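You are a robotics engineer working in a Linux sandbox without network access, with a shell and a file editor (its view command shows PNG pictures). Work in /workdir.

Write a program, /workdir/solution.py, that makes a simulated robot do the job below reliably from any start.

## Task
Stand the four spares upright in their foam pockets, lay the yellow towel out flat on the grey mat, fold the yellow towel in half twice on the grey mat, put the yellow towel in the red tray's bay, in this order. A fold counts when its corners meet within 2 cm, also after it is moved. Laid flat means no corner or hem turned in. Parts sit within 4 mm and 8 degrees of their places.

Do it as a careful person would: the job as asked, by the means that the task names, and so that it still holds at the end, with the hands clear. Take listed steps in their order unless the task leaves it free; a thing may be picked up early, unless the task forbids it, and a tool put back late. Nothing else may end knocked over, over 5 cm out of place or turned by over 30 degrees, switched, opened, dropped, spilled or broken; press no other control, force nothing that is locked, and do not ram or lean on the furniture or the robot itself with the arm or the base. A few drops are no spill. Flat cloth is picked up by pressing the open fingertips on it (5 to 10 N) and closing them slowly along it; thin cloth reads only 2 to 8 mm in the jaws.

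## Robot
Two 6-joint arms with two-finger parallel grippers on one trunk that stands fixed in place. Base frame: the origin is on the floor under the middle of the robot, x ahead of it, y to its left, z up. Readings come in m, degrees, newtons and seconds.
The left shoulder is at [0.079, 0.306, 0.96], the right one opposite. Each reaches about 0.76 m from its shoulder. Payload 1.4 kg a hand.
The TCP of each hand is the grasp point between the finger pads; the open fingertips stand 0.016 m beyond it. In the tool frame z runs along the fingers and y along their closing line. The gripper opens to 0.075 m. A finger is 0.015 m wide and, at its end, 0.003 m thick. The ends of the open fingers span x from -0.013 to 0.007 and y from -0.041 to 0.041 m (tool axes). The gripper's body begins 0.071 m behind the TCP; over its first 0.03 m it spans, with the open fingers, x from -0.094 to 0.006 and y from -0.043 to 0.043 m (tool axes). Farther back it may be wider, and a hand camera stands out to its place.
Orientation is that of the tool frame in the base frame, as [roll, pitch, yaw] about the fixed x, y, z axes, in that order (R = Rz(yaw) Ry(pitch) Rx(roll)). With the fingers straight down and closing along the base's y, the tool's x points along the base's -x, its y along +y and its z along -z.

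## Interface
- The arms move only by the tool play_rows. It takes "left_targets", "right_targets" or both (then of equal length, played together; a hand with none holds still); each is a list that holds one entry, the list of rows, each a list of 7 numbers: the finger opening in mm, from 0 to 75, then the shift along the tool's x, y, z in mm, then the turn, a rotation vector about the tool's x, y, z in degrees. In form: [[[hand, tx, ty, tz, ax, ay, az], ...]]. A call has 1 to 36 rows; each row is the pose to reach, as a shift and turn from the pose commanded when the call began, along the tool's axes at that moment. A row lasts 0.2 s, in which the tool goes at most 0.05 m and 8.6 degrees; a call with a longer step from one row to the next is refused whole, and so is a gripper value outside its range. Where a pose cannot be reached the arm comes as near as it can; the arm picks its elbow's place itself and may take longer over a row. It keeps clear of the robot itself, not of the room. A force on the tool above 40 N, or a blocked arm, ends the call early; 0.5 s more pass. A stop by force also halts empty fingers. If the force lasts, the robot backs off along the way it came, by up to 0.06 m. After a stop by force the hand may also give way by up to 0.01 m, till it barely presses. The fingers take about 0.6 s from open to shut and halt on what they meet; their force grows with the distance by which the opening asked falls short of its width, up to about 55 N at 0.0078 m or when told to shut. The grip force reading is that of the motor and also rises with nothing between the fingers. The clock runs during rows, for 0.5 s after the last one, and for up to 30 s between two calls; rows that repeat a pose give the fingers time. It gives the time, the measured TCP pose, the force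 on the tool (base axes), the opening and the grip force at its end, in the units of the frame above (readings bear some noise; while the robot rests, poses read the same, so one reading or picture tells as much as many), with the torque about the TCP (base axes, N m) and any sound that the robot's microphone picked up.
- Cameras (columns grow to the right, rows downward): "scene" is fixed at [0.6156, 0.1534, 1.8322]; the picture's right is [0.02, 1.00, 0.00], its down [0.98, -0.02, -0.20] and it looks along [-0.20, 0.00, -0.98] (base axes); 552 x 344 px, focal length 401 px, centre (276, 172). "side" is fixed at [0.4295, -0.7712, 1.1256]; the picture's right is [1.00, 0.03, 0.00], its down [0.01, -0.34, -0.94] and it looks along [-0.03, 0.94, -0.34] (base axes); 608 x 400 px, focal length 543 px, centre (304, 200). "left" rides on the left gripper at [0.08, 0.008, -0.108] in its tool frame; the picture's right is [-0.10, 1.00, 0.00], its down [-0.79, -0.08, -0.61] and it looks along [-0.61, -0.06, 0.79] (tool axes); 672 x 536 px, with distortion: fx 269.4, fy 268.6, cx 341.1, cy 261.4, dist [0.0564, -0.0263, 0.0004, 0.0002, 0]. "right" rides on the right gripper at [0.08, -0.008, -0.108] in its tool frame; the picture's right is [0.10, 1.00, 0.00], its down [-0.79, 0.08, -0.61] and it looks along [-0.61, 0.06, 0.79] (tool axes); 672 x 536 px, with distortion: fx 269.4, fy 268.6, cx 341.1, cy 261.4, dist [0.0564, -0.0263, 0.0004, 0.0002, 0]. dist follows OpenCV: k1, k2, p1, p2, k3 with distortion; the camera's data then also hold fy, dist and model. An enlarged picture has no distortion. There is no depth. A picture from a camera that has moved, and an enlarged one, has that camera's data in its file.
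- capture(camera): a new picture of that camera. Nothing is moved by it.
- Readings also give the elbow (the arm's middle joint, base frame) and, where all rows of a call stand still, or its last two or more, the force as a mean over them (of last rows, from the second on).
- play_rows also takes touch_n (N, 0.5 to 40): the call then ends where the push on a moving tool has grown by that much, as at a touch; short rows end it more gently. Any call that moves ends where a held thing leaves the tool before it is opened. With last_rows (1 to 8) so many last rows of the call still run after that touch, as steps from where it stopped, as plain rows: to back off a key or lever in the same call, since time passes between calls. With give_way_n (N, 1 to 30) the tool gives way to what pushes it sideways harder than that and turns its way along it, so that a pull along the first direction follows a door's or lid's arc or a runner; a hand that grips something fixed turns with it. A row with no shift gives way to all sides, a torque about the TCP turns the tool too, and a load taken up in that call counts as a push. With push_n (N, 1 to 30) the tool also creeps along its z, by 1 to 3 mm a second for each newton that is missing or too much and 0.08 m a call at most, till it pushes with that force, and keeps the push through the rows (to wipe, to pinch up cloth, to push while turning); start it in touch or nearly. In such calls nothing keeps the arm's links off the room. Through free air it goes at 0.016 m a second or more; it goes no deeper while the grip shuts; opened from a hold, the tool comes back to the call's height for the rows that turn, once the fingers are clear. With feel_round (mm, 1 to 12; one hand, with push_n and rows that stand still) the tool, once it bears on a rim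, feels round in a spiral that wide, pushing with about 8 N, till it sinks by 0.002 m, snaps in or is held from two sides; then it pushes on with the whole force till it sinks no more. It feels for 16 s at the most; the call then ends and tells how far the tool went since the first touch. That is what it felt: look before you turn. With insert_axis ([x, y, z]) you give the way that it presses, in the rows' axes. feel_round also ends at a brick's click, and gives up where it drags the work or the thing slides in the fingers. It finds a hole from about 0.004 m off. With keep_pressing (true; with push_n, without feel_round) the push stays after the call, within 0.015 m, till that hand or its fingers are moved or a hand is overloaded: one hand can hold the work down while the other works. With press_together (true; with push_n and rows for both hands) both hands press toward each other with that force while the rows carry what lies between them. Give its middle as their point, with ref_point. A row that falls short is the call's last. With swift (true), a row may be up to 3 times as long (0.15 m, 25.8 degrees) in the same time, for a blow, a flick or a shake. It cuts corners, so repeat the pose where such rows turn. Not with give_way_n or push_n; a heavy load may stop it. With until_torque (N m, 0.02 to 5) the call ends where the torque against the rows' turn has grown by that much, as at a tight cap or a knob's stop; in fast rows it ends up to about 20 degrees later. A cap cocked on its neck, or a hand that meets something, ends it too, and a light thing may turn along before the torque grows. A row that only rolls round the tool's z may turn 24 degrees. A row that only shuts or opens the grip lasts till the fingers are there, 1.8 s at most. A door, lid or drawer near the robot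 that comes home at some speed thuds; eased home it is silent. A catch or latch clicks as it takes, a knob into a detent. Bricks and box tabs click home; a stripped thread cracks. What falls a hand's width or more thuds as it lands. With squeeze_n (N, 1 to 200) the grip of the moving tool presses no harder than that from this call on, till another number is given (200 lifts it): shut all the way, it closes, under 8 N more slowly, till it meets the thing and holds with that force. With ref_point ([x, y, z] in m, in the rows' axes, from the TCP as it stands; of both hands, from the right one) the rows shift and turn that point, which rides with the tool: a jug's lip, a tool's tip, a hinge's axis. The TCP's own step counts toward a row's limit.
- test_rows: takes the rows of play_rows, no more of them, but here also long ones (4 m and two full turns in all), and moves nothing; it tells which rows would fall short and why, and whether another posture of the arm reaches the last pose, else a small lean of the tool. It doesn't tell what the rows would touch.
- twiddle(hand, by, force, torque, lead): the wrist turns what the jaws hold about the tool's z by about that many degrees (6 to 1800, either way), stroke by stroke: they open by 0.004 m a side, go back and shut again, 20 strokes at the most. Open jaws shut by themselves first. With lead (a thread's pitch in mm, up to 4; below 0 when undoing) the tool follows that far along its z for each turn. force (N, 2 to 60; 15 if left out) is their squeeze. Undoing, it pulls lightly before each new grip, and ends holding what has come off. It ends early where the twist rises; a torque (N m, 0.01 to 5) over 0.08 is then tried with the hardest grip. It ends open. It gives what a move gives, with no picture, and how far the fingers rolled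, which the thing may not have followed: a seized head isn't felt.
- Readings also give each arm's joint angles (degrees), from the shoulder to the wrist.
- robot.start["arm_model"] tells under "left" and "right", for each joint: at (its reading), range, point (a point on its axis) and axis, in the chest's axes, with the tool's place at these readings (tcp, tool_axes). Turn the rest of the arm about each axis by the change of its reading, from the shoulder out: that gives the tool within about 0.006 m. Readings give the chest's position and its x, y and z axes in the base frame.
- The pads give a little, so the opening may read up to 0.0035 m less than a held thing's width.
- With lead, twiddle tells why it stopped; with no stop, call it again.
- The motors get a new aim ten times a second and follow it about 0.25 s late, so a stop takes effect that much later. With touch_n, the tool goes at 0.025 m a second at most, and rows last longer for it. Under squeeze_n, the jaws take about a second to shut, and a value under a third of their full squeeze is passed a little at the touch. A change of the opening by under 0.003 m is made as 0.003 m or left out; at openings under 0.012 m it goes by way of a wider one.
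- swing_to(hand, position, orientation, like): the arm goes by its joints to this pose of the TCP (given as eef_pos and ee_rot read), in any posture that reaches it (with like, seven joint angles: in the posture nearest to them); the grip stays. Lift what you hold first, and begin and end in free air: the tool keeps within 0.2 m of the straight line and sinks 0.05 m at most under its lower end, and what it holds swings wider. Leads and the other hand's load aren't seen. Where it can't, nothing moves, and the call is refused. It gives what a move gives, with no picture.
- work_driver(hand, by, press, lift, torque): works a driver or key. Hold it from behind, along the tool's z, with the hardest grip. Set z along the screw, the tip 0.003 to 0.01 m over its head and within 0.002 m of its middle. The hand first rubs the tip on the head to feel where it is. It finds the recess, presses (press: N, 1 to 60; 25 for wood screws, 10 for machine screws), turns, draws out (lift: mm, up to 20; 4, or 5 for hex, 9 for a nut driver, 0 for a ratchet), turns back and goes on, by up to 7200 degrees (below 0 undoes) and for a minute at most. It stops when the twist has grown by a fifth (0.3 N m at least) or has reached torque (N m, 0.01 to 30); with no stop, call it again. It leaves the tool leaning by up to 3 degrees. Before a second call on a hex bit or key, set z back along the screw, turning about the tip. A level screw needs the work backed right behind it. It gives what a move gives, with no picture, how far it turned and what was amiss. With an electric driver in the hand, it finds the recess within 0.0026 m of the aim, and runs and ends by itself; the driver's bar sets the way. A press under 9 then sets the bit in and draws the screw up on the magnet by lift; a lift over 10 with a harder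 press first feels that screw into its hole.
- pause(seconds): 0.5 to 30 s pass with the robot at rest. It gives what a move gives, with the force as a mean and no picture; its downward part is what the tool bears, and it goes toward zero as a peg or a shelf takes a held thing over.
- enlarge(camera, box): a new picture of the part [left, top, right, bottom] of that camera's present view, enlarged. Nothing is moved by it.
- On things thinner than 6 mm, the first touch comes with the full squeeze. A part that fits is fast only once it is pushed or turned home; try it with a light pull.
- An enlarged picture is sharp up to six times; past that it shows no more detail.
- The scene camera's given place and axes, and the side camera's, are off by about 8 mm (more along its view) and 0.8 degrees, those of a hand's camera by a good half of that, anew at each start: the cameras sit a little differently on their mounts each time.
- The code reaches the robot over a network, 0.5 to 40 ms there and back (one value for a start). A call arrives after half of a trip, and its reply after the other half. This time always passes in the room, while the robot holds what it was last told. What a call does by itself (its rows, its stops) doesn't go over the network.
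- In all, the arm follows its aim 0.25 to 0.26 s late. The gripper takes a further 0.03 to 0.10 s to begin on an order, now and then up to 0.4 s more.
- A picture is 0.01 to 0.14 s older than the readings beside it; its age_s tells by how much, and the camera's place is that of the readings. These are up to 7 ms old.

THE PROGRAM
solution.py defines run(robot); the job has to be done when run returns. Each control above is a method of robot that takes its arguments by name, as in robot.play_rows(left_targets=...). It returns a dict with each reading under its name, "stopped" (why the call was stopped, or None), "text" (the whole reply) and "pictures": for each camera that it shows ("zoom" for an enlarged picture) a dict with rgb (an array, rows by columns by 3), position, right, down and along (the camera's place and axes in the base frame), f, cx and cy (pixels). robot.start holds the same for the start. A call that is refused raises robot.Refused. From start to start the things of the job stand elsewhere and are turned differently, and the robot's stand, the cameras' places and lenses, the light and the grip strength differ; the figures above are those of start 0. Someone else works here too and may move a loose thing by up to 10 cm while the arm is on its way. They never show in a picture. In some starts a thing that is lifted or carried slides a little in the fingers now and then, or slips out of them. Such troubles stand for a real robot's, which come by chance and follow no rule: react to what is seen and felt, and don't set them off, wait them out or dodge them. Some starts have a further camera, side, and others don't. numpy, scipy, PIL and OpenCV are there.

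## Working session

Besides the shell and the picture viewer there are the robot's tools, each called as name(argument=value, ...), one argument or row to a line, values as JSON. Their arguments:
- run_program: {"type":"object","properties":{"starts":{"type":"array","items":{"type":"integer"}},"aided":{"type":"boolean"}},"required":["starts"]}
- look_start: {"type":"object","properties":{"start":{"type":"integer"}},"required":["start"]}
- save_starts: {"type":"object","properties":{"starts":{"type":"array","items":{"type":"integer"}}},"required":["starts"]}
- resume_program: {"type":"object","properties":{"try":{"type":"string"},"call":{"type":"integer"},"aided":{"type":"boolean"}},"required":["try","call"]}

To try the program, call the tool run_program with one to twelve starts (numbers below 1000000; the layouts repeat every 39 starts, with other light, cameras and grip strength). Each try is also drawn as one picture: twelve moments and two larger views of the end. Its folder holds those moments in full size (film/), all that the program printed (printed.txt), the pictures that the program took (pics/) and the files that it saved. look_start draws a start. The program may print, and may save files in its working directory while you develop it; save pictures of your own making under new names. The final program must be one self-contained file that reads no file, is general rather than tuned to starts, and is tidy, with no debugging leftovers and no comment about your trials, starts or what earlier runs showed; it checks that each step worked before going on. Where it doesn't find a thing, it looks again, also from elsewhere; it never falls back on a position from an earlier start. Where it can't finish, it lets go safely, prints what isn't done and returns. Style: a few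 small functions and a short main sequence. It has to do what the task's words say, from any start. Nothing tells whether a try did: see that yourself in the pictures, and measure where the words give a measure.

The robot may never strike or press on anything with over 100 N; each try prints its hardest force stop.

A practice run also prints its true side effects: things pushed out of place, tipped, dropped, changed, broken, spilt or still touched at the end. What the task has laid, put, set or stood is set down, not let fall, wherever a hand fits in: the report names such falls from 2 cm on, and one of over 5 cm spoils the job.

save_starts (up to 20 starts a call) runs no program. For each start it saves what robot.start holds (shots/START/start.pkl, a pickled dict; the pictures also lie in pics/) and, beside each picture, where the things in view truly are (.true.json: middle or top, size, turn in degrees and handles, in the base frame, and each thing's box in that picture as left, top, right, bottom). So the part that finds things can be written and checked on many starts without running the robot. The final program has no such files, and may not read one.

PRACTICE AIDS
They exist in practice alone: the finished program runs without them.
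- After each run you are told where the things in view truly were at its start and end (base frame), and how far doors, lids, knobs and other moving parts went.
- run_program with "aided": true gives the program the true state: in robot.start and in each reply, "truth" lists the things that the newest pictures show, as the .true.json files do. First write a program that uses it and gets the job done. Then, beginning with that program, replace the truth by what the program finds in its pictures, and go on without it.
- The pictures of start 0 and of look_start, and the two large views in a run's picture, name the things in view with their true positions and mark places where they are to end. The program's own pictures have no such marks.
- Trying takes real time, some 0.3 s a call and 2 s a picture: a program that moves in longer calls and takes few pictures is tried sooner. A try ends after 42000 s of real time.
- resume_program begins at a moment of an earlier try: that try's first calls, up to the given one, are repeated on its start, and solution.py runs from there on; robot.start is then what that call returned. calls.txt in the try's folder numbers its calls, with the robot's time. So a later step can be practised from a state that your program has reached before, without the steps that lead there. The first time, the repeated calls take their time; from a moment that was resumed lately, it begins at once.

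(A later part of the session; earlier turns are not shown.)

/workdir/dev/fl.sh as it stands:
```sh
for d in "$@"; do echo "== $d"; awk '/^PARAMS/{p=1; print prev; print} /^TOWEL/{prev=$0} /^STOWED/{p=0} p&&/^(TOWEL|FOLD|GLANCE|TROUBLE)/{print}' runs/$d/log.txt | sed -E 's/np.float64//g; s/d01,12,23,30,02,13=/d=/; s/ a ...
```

run_program(
  starts=[0,1,2,3,5,9,12,13,14,19,21,22],
  aided=true,
)

```text
start 0: the program ran to its end; ended at 371 s after 333 calls; force stops 0; side effects: none; picture: runs/015_start0/film.png
truly, at the start (base frame, m): small solder reel middle [0.343, 0.429, 0.761], turned 60.0 degrees; flux jar middle [0.615, 0.39, 0.757], turned 69.0 degrees; crimp box middle [0.456, 0.547, 0.757], turned -122.0 degrees; white run capacitor middle [0.383, 0.524, 0.772], turned 54.0 degrees; yellow towel middle [0.476, 0.171, 0.758], its own corners [[0.492, 0.258, 0.738], [0.549, 0.165, 0.739], [0.512, 0.021, 0.738], [0.528, 0.234, 0.765]], 26% lying open; grey mat top [0.54, 0.185, 0.735], turned -90.0 degrees; red tray's bay top [0.557, -0.145, 0.739], turned -90.0 degrees; narrow spares board middle [0.495, 0.47, 0.739], turned -90.0 degrees; red call-out tray middle [0.515, -0.145, 0.75], turned -90.0 degrees
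truly, at the end (base frame, m): small solder reel middle [0.378, -0.058, 0.765], turned 6.0 degrees; flux jar middle [0.38, -0.116, 0.758], turned 103.0 degrees; crimp box middle [0.382, -0.173, 0.764], turned 91.0 degrees; white run capacitor middle [0.475, -0.087, 0.767], turned 4.0 degrees; yellow towel middle [0.476, 0.171, 0.758], its own corners [[0.492, 0.258, 0.738], [0.549, 0.165, 0.739], [0.512, 0.021, 0.738], [0.528, 0.234, 0.765]], 26% lying open; grey mat top [0.54, 0.185, 0.735], turned -90.0 degrees; red tray's bay top [0.557, -0.145, 0.739], turned -90.0 degrees; red call-out tray middle [0.515, -0.145, 0.75], turned -90.0 degrees; narrow spares board middle [0.495, 0.47, 0.739], turned -90.0 degrees
Trying again: there is no place for the flux jar as it is held
Trying again: there is no place for the solder reel as it is held

start 1: the program ran to its end; ended at 342 s after 277 calls; force stops 0; side effects: none; picture: runs/015_start1/film.png
truly, at the start (base frame, m): small solder reel middle [0.298, 0.396, 0.761], turned -142.0 degrees; flux jar middle [0.591, 0.357, 0.757], turned -177.0 degrees; crimp box middle [0.485, 0.395, 0.76], turned -100.0 degrees; white run capacitor middle [0.586, 0.46, 0.772], turned -178.0 degrees; yellow towel middle [0.426, 0.121, 0.758], its own corners [[0.442, 0.208, 0.738], [0.499, 0.115, 0.739], [0.462, -0.029, 0.738], [0.478, 0.184, 0.765]], 26% lying open; grey mat top [0.49, 0.135, 0.735], turned -90.0 degrees; red tray's bay top [0.507, -0.195, 0.739], turned -90.0 degrees; red call-out tray middle [0.465, -0.195, 0.75], turned -90.0 degrees; narrow spares board middle [0.445, 0.432, 0.739], turned -88.0 degrees
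truly, at the end (base frame, m): small solder reel middle [0.333, -0.113, 0.765], turned 85.0 degrees; flux jar middle [0.591, 0.357, 0.757], turned -177.0 degrees; crimp box middle [0.327, -0.226, 0.771], turned -88.0 degrees; white run capacitor middle [0.586, 0.46, 0.772], turned -178.0 degrees; yellow towel middle [0.426, 0.121, 0.757], its own corners [[0.442, 0.208, 0.738], [0.499, 0.115, 0.739], [0.462, -0.029, 0.738], [0.479, 0.184, 0.765]], 26% lying open; grey mat top [0.49, 0.135, 0.735], turned -90.0 degrees; red tray's bay top [0.507, -0.195, 0.739], turned -90.0 degrees; red call-out tray middle [0.465, -0.195, 0.75], turned -90.0 degrees; narrow spares board middle [0.445, 0.432, 0.739], turned -88.0 degrees
Trying again: the fingers did not get round the crimp box
Trying again: the flux jar is not where it was seen
Trying again: the capacitor cannot be taken where it lies
Trying again: the crimp box cannot be taken where it lies
Trying again: the flux jar cannot be taken where it lies
Trying again: the capacitor cannot be taken where it lies
Trying again: there is no place for the solder reel as it is held
Trying again: there is no place for the crimp box as it is held

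start 2: the program ran to its end; ended at 342 s after 289 calls; force stops 1, the hardest at 40 N; side effects: none; picture: runs/015_start2/film.png
truly, at the start (base frame, m): small solder reel middle [0.307, 0.483, 0.761], turned 177.0 degrees; flux jar middle [0.338, 0.59, 0.757], turned -53.0 degrees; crimp box middle [0.485, 0.467, 0.76], turned 26.0 degrees; white run capacitor middle [0.479, 0.536, 0.772], turned -145.0 degrees; yellow towel middle [0.426, 0.221, 0.758], its own corners [[0.442, 0.308, 0.738], [0.499, 0.215, 0.739], [0.462, 0.071, 0.738], [0.478, 0.284, 0.765]], 26% lying open; grey mat top [0.49, 0.235, 0.735], turned -90.0 degrees; red tray's bay top [0.507, -0.095, 0.739], turned -90.0 degrees; red call-out tray middle [0.465, -0.095, 0.75], turned -90.0 degrees; narrow spares board middle [0.454, 0.516, 0.739], turned -87.0 degrees
truly, at the end (base frame, m): small solder reel middle [0.286, 0.116, 0.752], turned 81.0 degrees; flux jar middle [0.334, -0.066, 0.765], turned 132.0 degrees; crimp box middle [0.332, -0.121, 0.769], turned 80.0 degrees; white run capacitor middle [0.412, -0.036, 0.767], turned 143.0 degrees; yellow towel middle [0.426, 0.221, 0.758], its own corners [[0.442, 0.308, 0.738], [0.499, 0.215, 0.739], [0.462, 0.071, 0.738], [0.478, 0.284, 0.765]], 26% lying open; grey mat top [0.49, 0.235, 0.735], turned -90.0 degrees; red tray's bay top [0.508, -0.096, 0.739], turned -90.0 degrees; red call-out tray middle [0.466, -0.096, 0.75], turned -90.0 degrees; narrow spares board middle [0.454, 0.516, 0.739], turned -87.0 degrees
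truly, parts that move: top tool cabinet drawer slides from 0 (shut) to 375 (open) mm: 0 at the start, 0 to 0 on the way, 0 at the end; second tool cabinet drawer slides from 0 (shut) to 375 (open) mm: 0 at the start, 0 to 0 on the way, 0 at the end
Trying again: there is no place for the crimp box as it is held
Trying again: there is no place for the flux jar as it is held
Trying again: there is no place for the solder reel as it is held
Trying again: the crimp box cannot be taken where it lies
Trying again: there is no place for the flux jar as it is held
Trying again: the fingers did not get round the solder reel
Trying again: the capacitor is not where it was seen
Trying again: the crimp box is not where it was seen

start 3: the program ran to its end; ended at 421 s after 380 calls; force stops 0; side effects: none; picture: runs/015_start3/film.png
truly, at the start (base frame, m): small solder reel middle [0.539, 0.468, 0.761], turned -106.0 degrees; flux jar middle [0.553, 0.398, 0.761], turned -51.0 degrees; crimp box middle [0.297, 0.384, 0.76], turned 148.0 degrees; white run capacitor middle [0.492, 0.336, 0.75], turned 5.0 degrees; yellow towel middle [0.426, 0.121, 0.758], its own corners [[0.442, 0.208, 0.738], [0.499, 0.115, 0.739], [0.462, -0.029, 0.738], [0.478, 0.184, 0.765]], 26% lying open; grey mat top [0.49, 0.135, 0.735], turned -90.0 degrees; red tray's bay top [0.507, -0.195, 0.739], turned -90.0 degrees; red call-out tray middle [0.465, -0.195, 0.75], turned -90.0 degrees; narrow spares board middle [0.441, 0.432, 0.739], turned -89.0 degrees
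truly, at the end (base frame, m): small solder reel middle [0.333, -0.108, 0.764], turned 169.0 degrees; flux jar middle [0.331, -0.165, 0.758], turned 159.0 degrees; crimp box middle [0.335, -0.221, 0.769], turned -7.0 degrees; white run capacitor middle [0.33, -0.278, 0.769], turned 100.0 degrees; yellow towel middle [0.426, 0.121, 0.758], its own corners [[0.442, 0.208, 0.738], [0.499, 0.115, 0.739], [0.462, -0.029, 0.738], [0.478, 0.184, 0.765]], 26% lying open; grey mat top [0.49, 0.135, 0.735], turned -90.0 degrees; red tray's bay top [0.508, -0.195, 0.739], turned -90.0 degrees; red call-out tray middle [0.466, -0.195, 0.75], turned -90.0 degrees; narrow spares board middle [0.441, 0.432, 0.739], turned -89.0 degrees
Trying again: there is no place for the crimp box as it is held
Trying again: there is no place for the solder reel as it is held
Trying again: the crimp box cannot be taken where it lies

start 5: the program ran to its end; ended at 343 s after 283 calls; force stops 0; side effects: none; picture: runs/015_start5/film.png
truly, at the start (base frame, m): small solder reel middle [0.292, 0.507, 0.761], turned -57.0 degrees; flux jar middle [0.33, 0.438, 0.761], turned -159.0 degrees; crimp box middle [0.475, 0.397, 0.76], turned -56.0 degrees; white run capacitor middle [0.261, 0.363, 0.75], turned 2.0 degrees; yellow towel middle [0.376, 0.171, 0.758], its own corners [[0.392, 0.258, 0.738], [0.449, 0.165, 0.739], [0.412, 0.021, 0.738], [0.428, 0.234, 0.765]], 26% lying open; grey mat top [0.44, 0.185, 0.735], turned -90.0 degrees; red tray's bay top [0.457, -0.145, 0.739], turned -90.0 degrees; narrow spares board middle [0.391, 0.461, 0.739], turned -91.0 degrees; red call-out tray middle [0.415, -0.145, 0.75], turned -90.0 degrees; blue t-shirt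 middle [0.576, 0.667, 0.781], its own corners (two of the hem, then the upper outer ends) [[0.619, 0.765, 0.737], [0.6, 0.733, 0.736], [0.536, 0.764, 0.766], [0.55, 0.763, 0.739]], the middle of its top edge [0.555, 0.608, 0.814], 12% lying open
truly, at the end (base frame, m): small solder reel middle [0.285, -0.06, 0.764], turned -125.0 degrees; flux jar middle [0.282, -0.116, 0.758], turned 35.0 degrees; crimp box middle [0.285, 0.079, 0.751], turned -136.0 degrees; white run capacitor middle [0.261, 0.363, 0.75], turned 2.0 degrees; yellow towel middle [0.376, 0.171, 0.758], its own corners [[0.392, 0.258, 0.738], [0.449, 0.165, 0.739], [0.412, 0.021, 0.738], [0.428, 0.234, 0.765]], 26% lying open; grey mat top [0.44, 0.185, 0.735], turned -90.0 degrees; red tray's bay top [0.458, -0.145, 0.739], turned -90.0 degrees; red call-out tray middle [0.416, -0.145, 0.75], turned -90.0 degrees; narrow spares board middle [0.391, 0.461, 0.739], turned -91.0 degrees; insulating tape middle [0.65, -0.54, 0.969], turned 0.0 degrees
Trying again: there is no place for the crimp box as it is held
Trying again: the solder reel cannot be taken where it lies
Trying again: the capacitor cannot be taken where it lies
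Trying again: there is no place for the crimp box as it is held
Trying again: the solder reel cannot be taken where it lies
Trying again: the capacitor cannot be taken where it lies

start 9: the program ran to its end; ended at 423 s after 364 calls; force stops 0; side effects: none; picture: runs/015_start9/film.png
truly, at the start (base frame, m): small solder reel middle [0.246, 0.474, 0.761], turned 13.0 degrees; flux jar middle [0.343, 0.463, 0.761], turned 143.0 degrees; crimp box middle [0.494, 0.369, 0.76], turned 7.0 degrees; white run capacitor middle [0.373, 0.39, 0.772], turned -50.0 degrees; yellow towel middle [0.326, 0.121, 0.758], its own corners [[0.342, 0.208, 0.738], [0.399, 0.115, 0.739], [0.362, -0.029, 0.738], [0.378, 0.184, 0.765]], 26% lying open; grey mat top [0.39, 0.135, 0.735], turned -90.0 degrees; red tray's bay top [0.407, -0.195, 0.739], turned -90.0 degrees; narrow spares board middle [0.339, 0.429, 0.739], turned -89.0 degrees; red call-out tray middle [0.365, -0.195, 0.75], turned -90.0 degrees
truly, at the end (base frame, m): small solder reel middle [0.226, -0.107, 0.764], turned -121.0 degrees; flux jar middle [0.315, -0.155, 0.756], turned 77.0 degrees; crimp box middle [0.228, -0.221, 0.757], turned -90.0 degrees; white run capacitor middle [0.373, 0.39, 0.772], turned -50.0 degrees; yellow towel middle [0.326, 0.121, 0.758], its own corners [[0.342, 0.208, 0.738], [0.399, 0.115, 0.739], [0.362, -0.029, 0.738], [0.378, 0.184, 0.765]], 26% lying open; grey mat top [0.39, 0.135, 0.735], turned -90.0 degrees; red tray's bay top [0.406, -0.193, 0.739], turned -90.0 degrees; red call-out tray middle [0.364, -0.193, 0.75], turned -90.0 degrees; narrow spares board middle [0.339, 0.429, 0.739], turned -89.0 degrees; insulating tape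 middle [0.6, -0.59, 0.969], turned 0.0 degrees

start 12: the program ran to its end; ended at 403 s after 371 calls; force stops 0; side effects: none; picture: runs/015_start12/film.png
truly, at the start (base frame, m): small solder reel middle [0.329, 0.34, 0.757], turned 164.0 degrees; flux jar middle [0.217, 0.479, 0.761], turned 115.0 degrees; crimp box middle [0.342, 0.489, 0.758], turned 3.0 degrees; white run capacitor middle [0.292, 0.424, 0.772], turned -178.0 degrees; yellow towel middle [0.326, 0.121, 0.758], its own corners [[0.342, 0.208, 0.738], [0.399, 0.115, 0.739], [0.362, -0.029, 0.738], [0.378, 0.184, 0.765]], 26% lying open; grey mat top [0.39, 0.135, 0.735], turned -90.0 degrees; red tray's bay top [0.407, -0.195, 0.739], turned -90.0 degrees; narrow spares board middle [0.363, 0.417, 0.739], turned -91.0 degrees; red call-out tray middle [0.365, -0.195, 0.75], turned -90.0 degrees; blue t-shirt middle [0.526, 0.617, 0.781], its own corners (two of the hem, then the upper outer ends) [[0.569, 0.715, 0.737], [0.55, 0.683, 0.736], [0.486, 0.714, 0.766], [0.5, 0.713, 0.739]], the middle of its top edge [0.505, 0.558, 0.814], 12% lying open
truly, at the end (base frame, m): small solder reel middle [0.233, -0.108, 0.764], turned -123.0 degrees; flux jar middle [0.41, 0.019, 0.756], turned 127.0 degrees; crimp box middle [0.228, -0.221, 0.763], turned -90.0 degrees; white run capacitor middle [0.292, 0.424, 0.772], turned -178.0 degrees; yellow towel middle [0.326, 0.121, 0.758], its own corners [[0.342, 0.208, 0.738], [0.399, 0.115, 0.739], [0.362, -0.029, 0.738], [0.378, 0.184, 0.765]], 26% lying open; grey mat top [0.39, 0.135, 0.735], turned -90.0 degrees; red tray's bay top [0.406, -0.194, 0.739], turned -90.0 degrees; red call-out tray middle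 [0.364, -0.194, 0.75], turned -90.0 degrees; narrow spares board middle [0.363, 0.417, 0.739], turned -91.0 degrees; insulating tape middle [0.6, -0.59, 0.969], turned 0.0 degrees; insulating tape middle [0.6, -0.67, 0.969], turned 0.0 degrees
Trying again: the crimp box cannot be taken where it lies
Trying again: the solder reel is not in the fingers
Trying again: the fingers did not get round the capacitor
Trying again: the crimp box cannot be taken where it lies
Trying again: the fingers did not get round the flux jar
Trying again: the solder reel cannot be taken where it lies

start 13: the program ran to its end; ended at 357 s after 313 calls; force stops 0; side effects: none; picture: runs/015_start13/film.png
truly, at the start (base frame, m): small solder reel middle [0.363, 0.382, 0.761], turned 0.0 degrees; flux jar middle [0.354, 0.32, 0.761], turned 161.0 degrees; crimp box middle [0.597, 0.293, 0.757], turned -68.0 degrees; white run capacitor middle [0.476, 0.473, 0.75], turned 4.0 degrees; yellow towel middle [0.476, 0.071, 0.758], its own corners [[0.492, 0.158, 0.738], [0.549, 0.065, 0.739], [0.512, -0.079, 0.738], [0.528, 0.134, 0.765]], 26% lying open; grey mat top [0.54, 0.085, 0.735], turned -90.0 degrees; red tray's bay top [0.557, -0.245, 0.739], turned -90.0 degrees; red call-out tray middle [0.515, -0.245, 0.75], turned -90.0 degrees; narrow spares board middle [0.502, 0.365, 0.739], turned -87.0 degrees
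truly, at the end (base frame, m): small solder reel middle [0.383, -0.158, 0.765], turned -152.0 degrees; flux jar middle [0.379, -0.215, 0.758], turned 78.0 degrees; crimp box middle [0.376, -0.269, 0.771], turned -91.0 degrees; white run capacitor middle [0.345, -0.019, 0.75], turned -46.0 degrees; yellow towel middle [0.476, 0.071, 0.757], its own corners [[0.492, 0.158, 0.738], [0.549, 0.065, 0.739], [0.512, -0.079, 0.738], [0.529, 0.134, 0.765]], 26% lying open; grey mat top [0.54, 0.085, 0.735], turned -90.0 degrees; red tray's bay top [0.557, -0.244, 0.739], turned -90.0 degrees; red call-out tray middle [0.515, -0.244, 0.75], turned -90.0 degrees
Trying again: there is no place for the crimp box as it is held
Trying again: there is no place for the solder reel as it is held
Trying again: the fingers did not get round the capacitor

start 14: the program ran to its end; ended at 371 s after 300 calls; force stops 0; side effects: none; picture: runs/015_start14/film.png
truly, at the start (base frame, m): small solder reel middle [0.343, 0.455, 0.761], turned 37.0 degrees; flux jar middle [0.229, 0.564, 0.761], turned 179.0 degrees; crimp box middle [0.297, 0.59, 0.758], turned -174.0 degrees; white run capacitor middle [0.459, 0.476, 0.772], turned -3.0 degrees; yellow towel middle [0.326, 0.221, 0.758], its own corners [[0.342, 0.308, 0.738], [0.399, 0.215, 0.739], [0.362, 0.071, 0.738], [0.378, 0.284, 0.765]], 26% lying open; grey mat top [0.39, 0.235, 0.735], turned -90.0 degrees; red tray's bay top [0.407, -0.095, 0.739], turned -90.0 degrees; red call-out tray middle [0.365, -0.095, 0.75], turned -90.0 degrees; narrow spares board middle [0.369, 0.518, 0.739], turned -88.0 degrees
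truly, at the end (base frame, m): small solder reel middle [0.23, -0.007, 0.765], turned -59.0 degrees; flux jar middle [0.23, -0.066, 0.758], turned 35.0 degrees; crimp box middle [0.23, -0.123, 0.764], turned 92.0 degrees; white run capacitor middle [0.466, 0.549, 0.772], turned -4.0 degrees; yellow towel middle [0.326, 0.221, 0.758], its own corners [[0.342, 0.308, 0.738], [0.399, 0.215, 0.739], [0.362, 0.071, 0.738], [0.378, 0.284, 0.765]], 26% lying open; grey mat top [0.39, 0.235, 0.735], turned -90.0 degrees; red tray's bay top [0.407, -0.095, 0.739], turned -90.0 degrees; insulating tape middle [0.6, -0.49, 0.969], turned 0.0 degrees; narrow spares board middle [0.369, 0.518, 0.739], turned -88.0 degrees; red call-out tray middle [0.365, -0.095, 0.75], turned -90.0 degrees
Trying again: there is no place for the crimp box as it is held
Trying again: there is no place for the flux jar as it is held
Trying again: there is no place for the solder reel as it is held
Trying again: the capacitor is not where it was seen
Trying again: the solder reel cannot be taken where it lies

start 19: the program ran to its end; ended at 351 s after 270 calls; force stops 0; side effects: none; picture: runs/015_start19/film.png
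truly, at the start (base frame, m): small solder reel middle [0.441, 0.374, 0.761], turned -160.0 degrees; flux jar middle [0.205, 0.498, 0.757], turned 9.0 degrees; crimp box middle [0.275, 0.359, 0.76], turned 126.0 degrees; white run capacitor middle [0.436, 0.461, 0.772], turned -180.0 degrees; yellow towel middle [0.326, 0.121, 0.758], its own corners [[0.342, 0.208, 0.738], [0.399, 0.115, 0.739], [0.362, -0.029, 0.738], [0.378, 0.184, 0.765]], 26% lying open; grey mat top [0.39, 0.135, 0.735], turned -90.0 degrees; red tray's bay top [0.407, -0.195, 0.739], turned -90.0 degrees; narrow spares board middle [0.344, 0.423, 0.739], turned -88.0 degrees; red call-out tray middle [0.365, -0.195, 0.75], turned -90.0 degrees; blue t-shirt middle [0.526, 0.617, 0.781], its own corners (two of the hem, then the upper outer ends) [[0.569, 0.715, 0.737], [0.55, 0.683, 0.736], [0.486, 0.714, 0.766], [0.5, 0.713, 0.739]], the middle of its top edge [0.505, 0.558, 0.814], 12% lying open
truly, at the end (base frame, m): small solder reel middle [0.228, -0.107, 0.764], turned 76.0 degrees; flux jar middle [0.23, -0.165, 0.758], turned 168.0 degrees; crimp box middle [0.23, -0.222, 0.757], turned 90.0 degrees; white run capacitor middle [0.351, -0.233, 0.767], turned 81.0 degrees; yellow towel middle [0.326, 0.121, 0.758], its own corners [[0.342, 0.208, 0.738], [0.399, 0.115, 0.739], [0.362, -0.029, 0.738], [0.378, 0.184, 0.765]], 26% lying open; grey mat top [0.39, 0.135, 0.735], turned -90.0 degrees; red tray's bay top [0.407, -0.195, 0.739], turned -90.0 degrees; red call-out tray middle [0.365, -0.195, 0.75], turned -90.0 degrees; narrow spares board middle [0.344, 0.423, 0.739], turned -88.0 degrees; insulating tape middle [0.6, -0.59, 0.969], turned 0.0 degrees
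Trying again: the solder reel cannot be taken where it lies

start 21: the program ran to its end; ended at 347 s after 300 calls; force stops 0; side effects: none; picture: runs/015_start21/film.png
truly, at the start (base frame, m): small solder reel middle [0.316, 0.448, 0.761], turned 171.0 degrees; flux jar middle [0.412, 0.404, 0.761], turned -65.0 degrees; crimp box middle [0.574, 0.43, 0.76], turned 2.0 degrees; white run capacitor middle [0.521, 0.575, 0.75], turned 176.0 degrees; yellow towel middle [0.426, 0.171, 0.758], its own corners [[0.442, 0.258, 0.738], [0.499, 0.165, 0.739], [0.462, 0.021, 0.738], [0.478, 0.234, 0.765]], 26% lying open; grey mat top [0.49, 0.185, 0.735], turned -90.0 degrees; red tray's bay top [0.507, -0.145, 0.739], turned -90.0 degrees; narrow spares board middle [0.434, 0.467, 0.739], turned -85.0 degrees; red call-out tray middle [0.465, -0.145, 0.75], turned -90.0 degrees; blue t-shirt middle [0.626, 0.667, 0.781], its own corners (two of the hem, then the upper outer ends) [[0.669, 0.765, 0.737], [0.65, 0.733, 0.736], [0.586, 0.764, 0.766], [0.6, 0.763, 0.739]], the middle of its top edge [0.605, 0.608, 0.814], 12% lying open
truly, at the end (base frame, m): small solder reel middle [0.31, 0.104, 0.752], turned 131.0 degrees; flux jar middle [0.328, -0.112, 0.758], turned 169.0 degrees; crimp box middle [0.329, -0.171, 0.757], turned -90.0 degrees; white run capacitor middle [0.424, -0.197, 0.767], turned 92.0 degrees; yellow towel middle [0.426, 0.171, 0.758], its own corners [[0.442, 0.258, 0.738], [0.499, 0.165, 0.739], [0.462, 0.021, 0.738], [0.478, 0.234, 0.765]], 26% lying open; grey mat top [0.49, 0.185, 0.735], turned -90.0 degrees; red tray's bay top [0.507, -0.143, 0.739], turned -90.0 degrees; red call-out tray middle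 [0.465, -0.143, 0.75], turned -90.0 degrees; narrow spares board middle [0.434, 0.467, 0.739], turned -85.0 degrees
Trying again: there is no place for the flux jar as it is held
Trying again: there is no place for the solder reel as it is held
Trying again: there is no place for the capacitor as it is held

start 22: the program ran to its end; ended at 382 s after 292 calls; force stops 0; side effects: none; picture: runs/015_start22/film.png
truly, at the start (base frame, m): small solder reel middle [0.294, 0.522, 0.753], turned 2.0 degrees; flux jar middle [0.619, 0.377, 0.757], turned 75.0 degrees; crimp box middle [0.476, 0.364, 0.76], turned 167.0 degrees; white run capacitor middle [0.349, 0.403, 0.772], turned 56.0 degrees; yellow towel middle [0.426, 0.121, 0.758], its own corners [[0.442, 0.208, 0.738], [0.499, 0.115, 0.739], [0.462, -0.029, 0.738], [0.478, 0.184, 0.765]], 26% lying open; grey mat top [0.49, 0.135, 0.735], turned -90.0 degrees; red tray's bay top [0.507, -0.195, 0.739], turned -90.0 degrees; narrow spares board middle [0.445, 0.42, 0.739], turned -90.0 degrees; red call-out tray middle [0.465, -0.195, 0.75], turned -90.0 degrees
truly, at the end (base frame, m): small solder reel middle [0.294, 0.522, 0.753], turned 2.0 degrees; flux jar middle [0.329, -0.166, 0.758], turned 59.0 degrees; crimp box middle [0.303, 0.077, 0.751], turned 151.0 degrees; white run capacitor middle [0.427, -0.252, 0.754], turned -84.0 degrees; yellow towel middle [0.426, 0.121, 0.757], its own corners [[0.442, 0.208, 0.738], [0.499, 0.115, 0.739], [0.462, -0.029, 0.738], [0.478, 0.184, 0.765]], 26% lying open; grey mat top [0.49, 0.135, 0.735], turned -90.0 degrees; red tray's bay top [0.507, -0.195, 0.739], turned -90.0 degrees; red call-out tray middle [0.465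, -0.195, 0.75], turned -90.0 degrees; insulating tape middle [0.7, -0.59, 0.969], turned 0.0 degrees; narrow spares board middle [0.445, 0.42, 0.739], turned -90.0 degrees; insulating tape middle [0.7, -0.67, 0.969], turned 0.0 degrees
Trying again: there is no place for the crimp box as it is held
Trying again: the capacitor is not where it was seen
Trying again: there is no place for the crimp box as it is held
```

```bash
cd /workdir; sed -E 's/np.float64//g; s/, /,/g; s/ +/ /g' runs/015_start0/log.txt | grep -v -E "^ (view|look)" | cut -c1-210 | sed -n 1,125p
```

```text
 t=4.4 left p=[0.11273017 0.51403735 0.97923696] e=[ 0.2 0.4 -0.8] r=[-0.6 0.1 -0.7] tilt=1 F=[ 0.3 -1.8 -2.5] w=0.075 g=0.1 dq=[ 0.1 0.7 -0.4 0.3 0. -0.6]
 t=4.4 right p=[ 0.2712 -0.3569 0.9794] e=[-1.5 -0.3 -0.6] r=[-0.4 0.8 0.1] tilt=1 F=[-3. 1.2 -1.2] w=0.075 g=0.1 dq=[ 0.3 0.4 -0.1 0.4 0.6 0.2]
 t=11.2 left p=[0.4241 0.322 0.9352] e=[-0.1 0.4 0.2] r=[-0.3 -0. 0.7] tilt=0 F=[-4.3 0.1 -1.4] w=0.075 g=0.0 dq=[-0.2 0. -0.1 0. -0.3 0.4]
 t=11.2 right p=[0.4273 0.0036 0.9421] e=[-0.2 -0.1 0.5] r=[ 0.3 -0.3 -0.3] tilt=15 F=[-5. -5.3 -2.7] w=0.075 g=0.1 dq=[-0. -1.1 2. -1.2 0. 0.3]
 t=14.4 left p=[0.4776 0.31 0.8664] e=[ 3.4 -1.6 1.4] r=[-0.3 -0.6 -0.5] tilt=1 F=[-7.1 -0.2 -1.2] w=0.075 g=0.0 dq=[ 0.1 0.2 -0.8 -0. -0.3 -0.4]
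 t=14.4 right p=[0.4699 0.0105 0.8548] e=[ -4.2 -1. -10.2] r=[-0.8 1.1 0.4] tilt=9 F=[-2.1 -0.3 0.2] w=0.075 g=0.0 dq=[ 0.2 0.6 1. -0.3 0.1 -0.3]
 t=16.2 left p=[0.4425 0.3122 0.8424] e=[-1.6 0.6 -2.6] r=[0.3 0.5 0.6] tilt=1 F=[ 5.4 -0.6 -1.3] w=0.075 g=0.1 dq=[-0. 0.3 0.2 -0. 0.2 0.5]
 t=16.2 right p=[0.4397 0.0068 0.8371] e=[-4.5 -4.8 -7.9] r=[-1.1 1.7 -0.8] tilt=4 F=[-1.6 -2.5 -0.6] w=0.075 g=0.0 dq=[-0.2 0.9 0.1 1. -0. 0.6]
FINGERS left [-7.2 -2.1 1.9]
FINGERS right [ 2.6 0.9 -5.6]
 t=21.3 left p=[0.1144 0.5133 0.9828] e=[ 1.9 -0.4 2.8] r=[ 0.6 -0.2 -0.5] tilt=1 F=[ 1. 0.1 -1.4] w=0.075 g=0.1 dq=[ 0.5 -0.6 -0.2 0.1 -0.1 -0.1]
 t=21.3 right p=[ 0.2706 -0.355 0.9805] e=[-2.1 1.6 0.5] r=[-0.3 0.2 0.4] tilt=0 F=[ 0.1 0.7 -2.3] w=0.075 g=0.1 dq=[ 0.5 -0.4 0.3 0.2 0.3 0.1]
MOVED [(0.18806306306306306),(0.04329004329004329)]
survey foam [-0.9 -0.2 -0. ] 1.0
 find crimp box [0.4405 0.5533 0.7599] 14 [(1,1.26),(14,1.71),(14,1.77),(90,1.01),(90,0.92),(94,1.43),(86,1.17),(180,1.19)]
 find flux jar [0.6003 0.395 0.7582] 13 [(0,1.04),(13,1.51),(12,1.51),(90,-0.14),(90,-1.11),(55,0.28),(121,-1.17),(180,-0.8)]
 find solder reel [0.3268 0.4363 0.761 ] 1 [(1,1.62),(1,1.58),(13,1.22),(90,0.71),(115,0.8)]
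 find capacitor [0.3663 0.533 0.7656] 1 [(1,1.81),(1,1.76),(1,1.8),(90,0.35),(90,0.02),(97,0.32),(81,0.06),(178,1.1)]
SPARE survey crimp box t=21.3 at [0.44 0.553 0.76 ] tilt 14.4 seat [ 75.7 720.3 1.9] False | true tilt 16 foot 0.735 err [ 0.3 -0.1 2.9]
SPARE survey flux jar t=21.3 at [0.6 0.395 0.758] tilt 13.2 seat [235.6 503.9 -0.4] False | true tilt 16 foot 0.733 err [ 1.2 -1.4 1.2]
SPARE survey solder reel t=21.3 at [0.327 0.436 0.761] tilt 0.6 seat [-37.9 491.3 2. ] False | true tilt 0 foot 0.744 err [-0.3 0.9 -0. ]
SPARE survey capacitor t=21.3 at [0.366 0.533 0.766] tilt 0.8 seat [ 1.5 754. -1.4] False | true tilt 0 foot 0.744 err [-0.8 2.5 -3.4]
plan crimp box left stand price 0.24 tries 1 pick tilt 7 place tilt 11 open 0.020 [0.3291 0.0764 0.751 ]
 t=28.1 left p=[0.4343 0.5562 0.8124] e=[-0.8 -0.5 0.1] r=[ 0.3 0.2 -0.4] tilt=7 F=[-0.7 -0.2 0.7] w=0.0719 g=0.0 dq=[ 0.1 -0.2 0.3 -0.1 0.3 -0.2]
 find crimp box [0.4398 0.5534 0.7574] 16 [(0,1.08),(16,1.89),(16,1.89),(90,1.39),(90,1.28),(99,1.4),(84,1.34),(180,1.16)]
SPARE approach crimp box t=28.1 at [0.44 0.553 0.757] tilt 15.5 seat [ 75. 720.3 -0.6] False | true tilt 16 foot 0.735 err [-0.4 -0.1 0.4]
plan crimp box left stand price 0.31 tries 1 pick tilt 8 place tilt 11 open 0.020 [0.3291 0.0764 0.751 ]
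 t=30.2 left p=[0.4387 0.5533 0.7597] e=[-0.9 -0.5 -0.5] r=[-0. 0.3 0. ] tilt=8 F=[-1.1 0.2 1.5] w=0.0719 g=0.2 dq=[0. 0. 0. 0.2 0.1 0. ]
 grip 32.3 [(0.0508,15.9)] None
 hold 1.94 [-1.3 -0.2 0.7] [-0.3 -0.1 -0.4] 0.0508
SPARE hold crimp box t=32.3 at [0.437 0.556 0.757] tilt 15.4 seat [ 72.7 723.2 -0.9] False | true tilt 16 foot 0.735 err [-0.7 2.8 0.1]
 t=33.7 left p=[0.4332 0.5502 0.7708] e=[-2.6 -2.9 -6.2] r=[-0.7 0.9 0.2] tilt=8 F=[ 3.8 3.3 -1.8] w=0.0508 g=15.9 dq=[0.1 0.8 0. 0.2 0. 0.3]
 hold 1.96 [-0.1 -0.4 0.4] [-0. -0.1 0.4] 0.0508
SPARE hold crimp box t=33.7 at [0.435 0.553 0.772] tilt 15.5 seat [ 70.5 719.6 14. ] False | true tilt 16 foot 0.75 err [1.1 2.2 0. ]
plan crimp box left stand price 0.00 tries 1 pick tilt 8 place tilt 10 open 0.021 [0.3291 0.0764 0.751 ]
 t=38.6 left p=[0.3236 0.0816 0.777 ] e=[-3.6 2.5 -1.4] r=[0.3 0.6 0.4] tilt=10 F=[-3.1 2.8 1.1] w=0.0508 g=15.8 dq=[-0. -0. 0.4 0.3 -0.1 0.4]
 hold 1.94 [-0.2 0. -0.2] [ 0.1 -0.1 -0.1] 0.0508
SPARE hold crimp box t=38.6 at [0.323 0.079 0.78 ] tilt 0.7 seat [-41.6 246.4 22. ] False | true tilt 1 foot 0.765 err [ 1.1 -0. -1. ]
 t=40.2 left p=[0.3236 0.0822 0.7468] e=[-3.5 2.9 0.6] r=[ 0.4 0.4 -0.5] tilt=10 F=[-0.7 0. 5.4] w=0.0508 g=15.9 dq=[ 0. -0.4 0.5 0.5 -0.1 -0.4]
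 t=41.0 left p=[0.3263 0.0805 0.7466] e=[-0.8 1.3 0.4] r=[ 0.3 0.1 -0.8] tilt=10 F=[-3.3 2.7 3.6] w=0.0508 g=16.3 dq=[ 0. -0.1 0. 0.4 0. -0.8]
 grip 41.9 [(0.0649,0.0)] None
 t=43.4 left p=[0.3306 0.0762 0.7942] e=[ 0.4 -1. -0.8] r=[-0.1 0. 0.1] tilt=10 F=[-0.8 -0.6 -2.6] w=0.0649 g=0.1 dq=[ 0. 0.2 -0.1 -0.1 -0.1 0.1]
 find crimp box [0.3304 0.0773 0.7505] 1 [(1,1.91),(1,1.85),(1,1.85),(90,1.1),(90,1.35),(89,1.02),(87,1.47),(180,1.72)]
SPARE released crimp box t=43.4 at [0.33 0.077 0.75 ] tilt 0.7 seat [-34.4 244.3 -7.5] False | true tilt 0 foot 0.735 err [ 0.3 1.8 -0.5]
plan crimp box right pocket price 0.07 tries 1 pick tilt 1 place tilt 0 open 0.020 [ 0.3648 -0.167 0.758 ]
 t=49.5 left p=[0.1121 0.5135 0.979 ] e=[-0.5 -0.1 -1. ] r=[-0.6 0.4 -0.1] tilt=1 F=[ 0.2 -2.2 -2.1] w=0.0649 g=0.1 dq=[ 0.1 0.6 -0.2 0.3 0.2 -0. ]
 t=54.2 right p=[0.3276 0.0749 0.8044] e=[-1. -1.5 0.9] r=[-0.3 0.1 -0.2] tilt=1 F=[-5.3 -5.7 0.2] w=0.048 g=0.0 dq=[-0. -0.3 0.4 0.2 0.1 0.2]
 find crimp box [0.3296 0.0766 0.7532] 0 [(0,1.92),(0,1.81),(8,1.56),(90,0.92),(90,0.8),(88,0.92),(92,0.93),(180,1.65)]
SPARE approach crimp box t=54.2 at [0.33 0.077 0.753] tilt 0.3 seat [-35.2 243.6 -4.8] False | true tilt 0 foot 0.735 err [-0.5 1.1 2.2]
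plan crimp box right pocket price 0.07 tries 1 pick tilt 0 place tilt 0 open 0.020 [ 0.3648 -0.167 0.758 ]
 t=56.3 right p=[0.328 0.0757 0.7551] e=[-0.2 0.6 -1.1] r=[ 0.3 0.1 -0.1] tilt=1 F=[-0.3 0.3 0.3] w=0.048 g=0.1 dq=[-0. -0. 0.3 -0.4 -0.2 0.1]
 grip 58.4 [(0.0273,16.5)] None
 hold 1.89 [-0.9 0.4 0.8] [ 0.2 -0.2 0.5] 0.0273
SPARE hold crimp box t=58.4 at [0.33 0.078 0.752] tilt 0.2 seat [-34.4 244.6 -5.9] False | true tilt 0 foot 0.735 err [0.3 2.2 1.1]
 t=59.9 right p=[0.3285 0.0739 0.7721] e=[-0. -1.3 -3.1] r=[-0.2 0.2 -0.2] tilt=0 F=[-0.6 -1. -2.3] w=0.0271 g=16.1 dq=[-0.1 0.3 0.3 -0.2 -0. 0. ]
 hold 1.84 [0.8 0.1 0.5] [-0.1 0.2 0.3] 0.0271
SPARE hold crimp box t=59.9 at [0.329 0.075 0.769] tilt 0.5 seat [-35.5 242.1 10.9] False | true tilt 1 foot 0.752 err [ 1.2 1.7 -0.1]
plan crimp box right pocket price 0.00 tries 1 pick tilt 1 place tilt 0 open 0.021 [ 0.3648 -0.167 0.758 ]
 t=63.3 right p=[ 0.3621 -0.1682 0.7918] e=[-0.4 -0.8 -0.2] r=[-0.4 -0. 0.1] tilt=0 F=[ 4.3 2.5 -0.7] w=0.0271 g=16.2 dq=[ 0.1 -0. 0.1 0. 0.4 0. ]
 hold 1.82 [-0.3 -0.3 -0.4] [-0.2 -0.1 -0.5] 0.0271
SPARE hold crimp box t=63.3 at [ 0.365 -0.168 0.792] tilt 0.8 seat [ 0.4 -1.3 34.3] False | true tilt 1 foot 0.777 err [ 1.2 0.2 -1.7]
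 line 0.67 foam [-0.9 0.4 -1.3] off [ 1.6 -1.7 19.3] rot [ 0.1 -0.8 0.3]
 t=64.3 right p=[ 0.3608 -0.1675 0.7839] e=[-0.5 -0.8 -1. ] r=[ 0. 0. -0.1] tilt=0 F=[-3. -1.8 0.7] w=0.0271 g=16.0 dq=[-0.1 -0. 0.3 -0.3 -0. 0. ]
 hold 1.83 [ 0. 0.2 -0.2] [ 0.1 -0. -0. ] 0.0271
SPARE hold crimp box t=64.3 at [ 0.363 -0.167 0.783] tilt 0.1 seat [-1.4 -0.2 25.2] False | true tilt 0 foot 0.769 err [ 0.4 0.4 -1.8]
 line 0.63 foam [-0.9 0.3 -1.4] off [-0.4 -0.5 10.2] rot [-0.1 -0.1 -0.1]
 t=65.3 right p=[ 0.3603 -0.1672 0.7759] e=[-1. -0.2 -0.8] r=[-0.1 0.1 -0.1] tilt=0 F=[ 0.2 -0.7 1.9] w=0.0271 g=16.2 dq=[ 0. 0. 0.2 -0.1 0. 0.2]
 hold 1.83 [-0. 0. 0.1] [-0.2 0.1 0. ] 0.0271
SPARE hold crimp box t=65.3 at [ 0.363 -0.167 0.775] tilt 0.2 seat [-1.7 0.1 16.9] False | true tilt 0 foot 0.76 err [ 1. 0.6 -1.1]
 line 0.56 foam [-0.9 0.5 -1.2] off [-0.8 -0.4 1.9] rot [ 0.1 0.2 -0.1]
 t=66.2 right p=[ 0.3602 -0.1676 0.7741] e=[-1.1 -0.7 -1.9] r=[-0.1 0.2 -0.1] tilt=0 F=[-2.6 -1.6 0.6] w=0.0271 g=16.2 dq=[-0. 0.2 0.3 -0.2 0. 0. ]
 hold 1.86 [0.1 0.1 0.2] [ 0. -0.1 -0. ] 0.0271
SPARE hold crimp box t=66.2 at [ 0.362 -0.167 0.773] tilt 0.1 seat [-2.3 0. 14.8] False | true tilt 0 foot 0.758 err [ 1.4 -0.4 -1.2]
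 line 0.55 foam [-0.9 0.3 -1.3] off [-1.4 -0.2 -0.2] rot [-0.1 0.1 -0. ]
 t=68.6 right p=[ 0.3633 -0.1654 0.7659] e=[1.9 1.7 9.9] r=[ 0.2 -0.6 -0.1] tilt=1 F=[ 0.7 -1.6 7.8] w=0.0273 g=17.5 dq=[ 0.1 -1.5 -0.3 1.2 -0. 0.2]
INSERT direct crimp box [1.9 1.7 7.9] [-1.4 -0.2 -0.2]
 hold 1.65 [ 0.7 -0.4 0. ] [ 0.3 1. -0. ] 0.0273
SPARE hold crimp box t=68.6 at [ 0.365 -0.165 0.765] tilt 0.4 seat [0.1 1.6 6.8] True | true tilt 7 foot 0.749 err [ 0.9 1.2 -3.2]
INSERT felt crimp box [4.7 1.8 3.2] t: 71.0 | left_eef_pos: [0.1211,0.5141,0.9958] | left_ee_rot: [178.8,0.7,-104.3] | left_force: [0.1,0.2,0.0] | left_mean force: [-0.32,-1.89,-1.28] | left_wrist_torque: [0.0,
 hold 1.53 [-1.4 -0.2 4.5] [ 0.3 -1. -0.2] 0.0273
SPARE hold crimp box t=71.0 at [ 0.369 -0.166 0.755] tilt 1.2 seat [ 4.3 1.4 -2.8] False | true tilt 16 foot 0.741 err [ 3.1 -0. -7.8]
 grip 71.8 [(0.0363,0.0)] None
 t=73.3 right p=[ 0.3648 -0.1657 0.8091] e=[-1.2 -0.3 -2. ] r=[-0.1 0.2 0.1] tilt=0 F=[ 0.1 -0.4 -2.4] w=0.0363 g=0.1 dq=[ 0. 0.2 0.3 -0.2 0. -0.1]
 find crimp box [ 0.3658 -0.1658 0.7602] 0 [(0,1.6),(3,1.47),(2,1.5),(90,1.26),(90,1.01),(90,0.9),(90,0.89),(180,1.48)]
SPARE released crimp box t=74.0 at [ 0.366 -0.166 0.76 ] tilt 0.4 seat [1. 1.2 2.2] True | true tilt 16 foot 0.741 err [-0.2 -0.3 -2.8]
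 t=77.1 right p=[ 0.2719 -0.3561 0.9811] e=[-0.8 0.5 1.1] r=[-0.4 0.1 -0. ] tilt=0 F=[-0.1 0.9 -2.1] w=0.0363 g=0.0 dq=[ 0.3 -0.2 -0.1 0.3 0.4 0.3]
MOVED [(0.16216216216216217),(0.05194805194805195)]
 find crimp box [ 0.3669 -0.1667 0.7646] 15 [(0,0.99),(11,1.39),(15,1.4),(90,0.8),(90,0.79),(99,1.24),(81,1.28),(180,1.03)]
survey foam [-0.9 -0.2 -0. ] 0.68
 find flux jar [0.5999 0.3948 0.7583] 12 [(0,1.01),(13,1.44),(12,1.84),(90,-0.16),(90,-1.11),(65,0.18),(113,-1.17),(180,-0.76)]
 find solder reel [0.3267 0.4365 0.7605] 0 [(0,1.67),(1,1.54),(15,1.29),(90,0.71),(117,0.81)]
 find capacitor [0.3663 0.533 0.7659] 1 [(1,1.83),(1,1.77),(1,1.77),(90,0.12),(90,0.17),(99,0.2),(84,-0.04),(178,1.11)]
SPARE survey crimp box t=77.1 at [ 0.367 -0.167 0.765] tilt 15.1 seat [2.1 0.2 6.6] False | true tilt 16 foot 0.741 err [ 0.9 -1.2 1.6]
SPARE survey flux jar t=77.1 at [0.6 0.395 0.758] tilt 12.4 seat [235.1 503.8 -0.4] False | true tilt 16 foot 0.733 err [ 0.7 -1.6 1.3]
SPARE survey solder reel t=77.1 at [0.327 0.436 0.76 ] tilt 0.4 seat [-38. 491.5 1.5] False | true tilt 0 foot 0.744 err [-0.5 1. -0.5]
SPARE survey capacitor t=77.1 at [0.366 0.533 0.766] tilt 0.9 seat [ 1.5 753.9 -1.1] False | true tilt 0 foot 0.744 err [-0.8 2.5 -3.1]
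plan flux jar left stand price 0.60 tries 1 pick tilt 19 place tilt 23 open 0.020 [0.3591 0.0614 0.7517]
 t=87.5 left p=[0.5962 0.3788 0.8074] e=[-0.4 -7.7 2.6] r=[ 0.2 -0.4 -0.7] tilt=20 F=[ 0.7 -0.6 1.8] w=0.0618 g=0.0 dq=[ 0.9 -1.2 1.9 -1.1 0.2 0.1]
 find flux jar [0.6023 0.3972 0.7547] 16 [(0,0.73),(16,1.61),(16,1.6),(90,0.22),(90,-1.12),(66,0.39),(113,-1.12),(180,-0.59)]
SPARE approach flux jar t=87.5 at [0.602 0.397 0.755] tilt 16.0 seat [237.6 506.2 -3.9] False | true tilt 16 foot 0.733 err [ 3.2 0.8 -2.3]
plan flux jar left stand price 0.73 tries 1 pick tilt 20 place tilt 23 open 0.020 [0.3591 0.0614 0.7517]
 t=90.8 left p=[0.6022 0.3881 0.749 ] e=[-1.2 -9.2 -3.2] r=[-0.2 -0. -0.9] tilt=20 F=[-6.9 -0.5 1.8] w=0.0618 g=0.1 dq=[ 0.9 -0.5 1.7 -1.2 -0.2 0. ]
 t=91.5 left p=[0.6064 0.3914 0.7505] e=[ 3. -5.9 -1.6] r=[ 0.2 -0.7 -0.9] tilt=21 F=[-6.6 -1.3 0.6] w=0.0618 g=0.0 dq=[ 0.6 -0.2 0.9 -1.5 0. -0.3]
 grip 93.0 [(0.0407,26.2)] None
 hold 1.47 [-0.7 -0.6 -1.9] [ 0.7 0.5 -0.5] 0.0407
SPARE hold flux jar t=93.0 at [0.6 0.394 0.756] tilt 15.7 seat [235.5 502.5 -2.5] False | true tilt 15 foot 0.733 err [ 2.2 -0.9 -0.8]
 t=94.6 left p=[0.6036 0.3903 0.7716] e=[-1.5 -1.8 -3. ] r=[ 0.3 0.1 -0.6] tilt=20 F=[ 1.4 -0.2 -2.9] w=0.0407 g=26.3 dq=[ 0.2 -0.4 1.5 -1.1 0.1 -0.5]
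 hold 1.57 [-0.4 0.4 0.2] [-0.2 -0. -0.3] 0.0407
SPARE hold flux jar t=94.6 at [0.599 0.392 0.775] tilt 15.4 seat [234.7 500.5 16.2] False | true tilt 15 foot 0.75 err [ 4.4 -1.9 0.8]
plan flux jar left stand price 0.00 tries 1 pick tilt 20 place tilt 23 open 0.021 [0.3591 0.0614 0.7517]
 t=100.7 left p=[0.3587 0.0555 0.7771] e=[-4.3 -3.1 -1.6] r=[ 0.5 -0.3 -0.6] tilt=23 F=[-3.2 3.3 0.6] w=0.0407 g=26.0 dq=[ 1.1 0.1 0.4 -0.3 0.7 0.1]
 hold 1.51 [ 0.2 0.3 -0.5] [-0.1 -0.2 -0.7] 0.0407
SPARE hold flux jar t=100.7 at [0.355 0.059 0.782] tilt 0.7 seat [-10. 167.8 22.9] False | true tilt 1 foot 0.764 err [0.7 0.3 0.5]
 t=102.3 left p=[0.3568 0.0557 0.7485] e=[-6.3 -2.5 2.3] r=[ 0.5 -0. -1. ] tilt=23 F=[-0.9 0.7 6.7] w=0.0407 g=26.5 dq=[ 1. -0.7 0.5 0.5 0.4 -0.1]
 t=103.0 left p=[0.3589 0.0546 0.7485] e=[-4.3 -3.5 2.2] r=[ 0.1 -0.2 -1.5] tilt=23 F=[-3.7 2.7 7.9] w=0.0407 g=26.3 dq=[ 0.8 -0.6 0.4 0. -0.1 -0.7]
 grip 104.8 [(0.0548,0.0)] None
 t=106.3 left p=[0.3578 0.0482 0.798 ] e=[-1.1 -5.7 -1.2] r=[-0. -0.9 -0.9] tilt=24 F=[ 0.9 0. -2. ] w=0.0548 g=0.0 dq=[ 1. 0.2 0.2 -1.2 0.6 -0.1]
 find flux jar [0.3574 0.0575 0.7513] 0 [(0,1.65),(0,1.59),(1,1.65),(90,0.37),(90,-1.13),(72,0.46),(107,-1.17),(180,-0.58)]
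SPARE released flux jar t=106.3 at [0.357 0.057 0.751] tilt 0.2 seat [ -7.3 166.4 -7.4] False | true tilt 0 foot 0.735 err [ 1.4 1. -0.7]
plan flux jar right pocket price 0.06 tries 1 pick tilt 0 place tilt 0 open 0.020 [ 0.3647 -0.109 0.7587]
 t=112.6 left p=[0.1155 0.5118 0.9787] e=[ 3. -1.8 -1.3] r=[ 0. -0. -0.9] tilt=0 F=[-0.3 -3.9 -2.8] w=0.0548 g=0.1 dq=[ 0.9 -0.2 0.5 -0.3 -0. -0. ]
 t=116.8 right p=[0.3576 0.056 0.8042] e=[ 1.7 -0.1 0.6] r=[ 0.1 -0.5 0. ] tilt=0 F=[-4.5 -3.9 -0.2] w=0.0623 g=0.1 dq=[-0. -0.4 0.5 -0.5 0.4 -0.1]
 find flux jar [0.3568 0.0584 0.7518] 1 [(1,1.77),(1,1.73),(1,1.73),(90,0.06),(90,-1.13),(64,0.47),(113,-1.17),(180,-0.85)]
SPARE approach flux jar t=116.8 at [0.357 0.058 0.752] tilt 0.8 seat [ -8. 167.3 -6.8] False | true tilt 0 foot 0.735 err [ 0.7 1.9 -0.2]
plan flux jar right pocket price 0.10 tries 1 pick tilt 1 place tilt 0 open 0.020 [ 0.3647 -0.109 0.7587]
```

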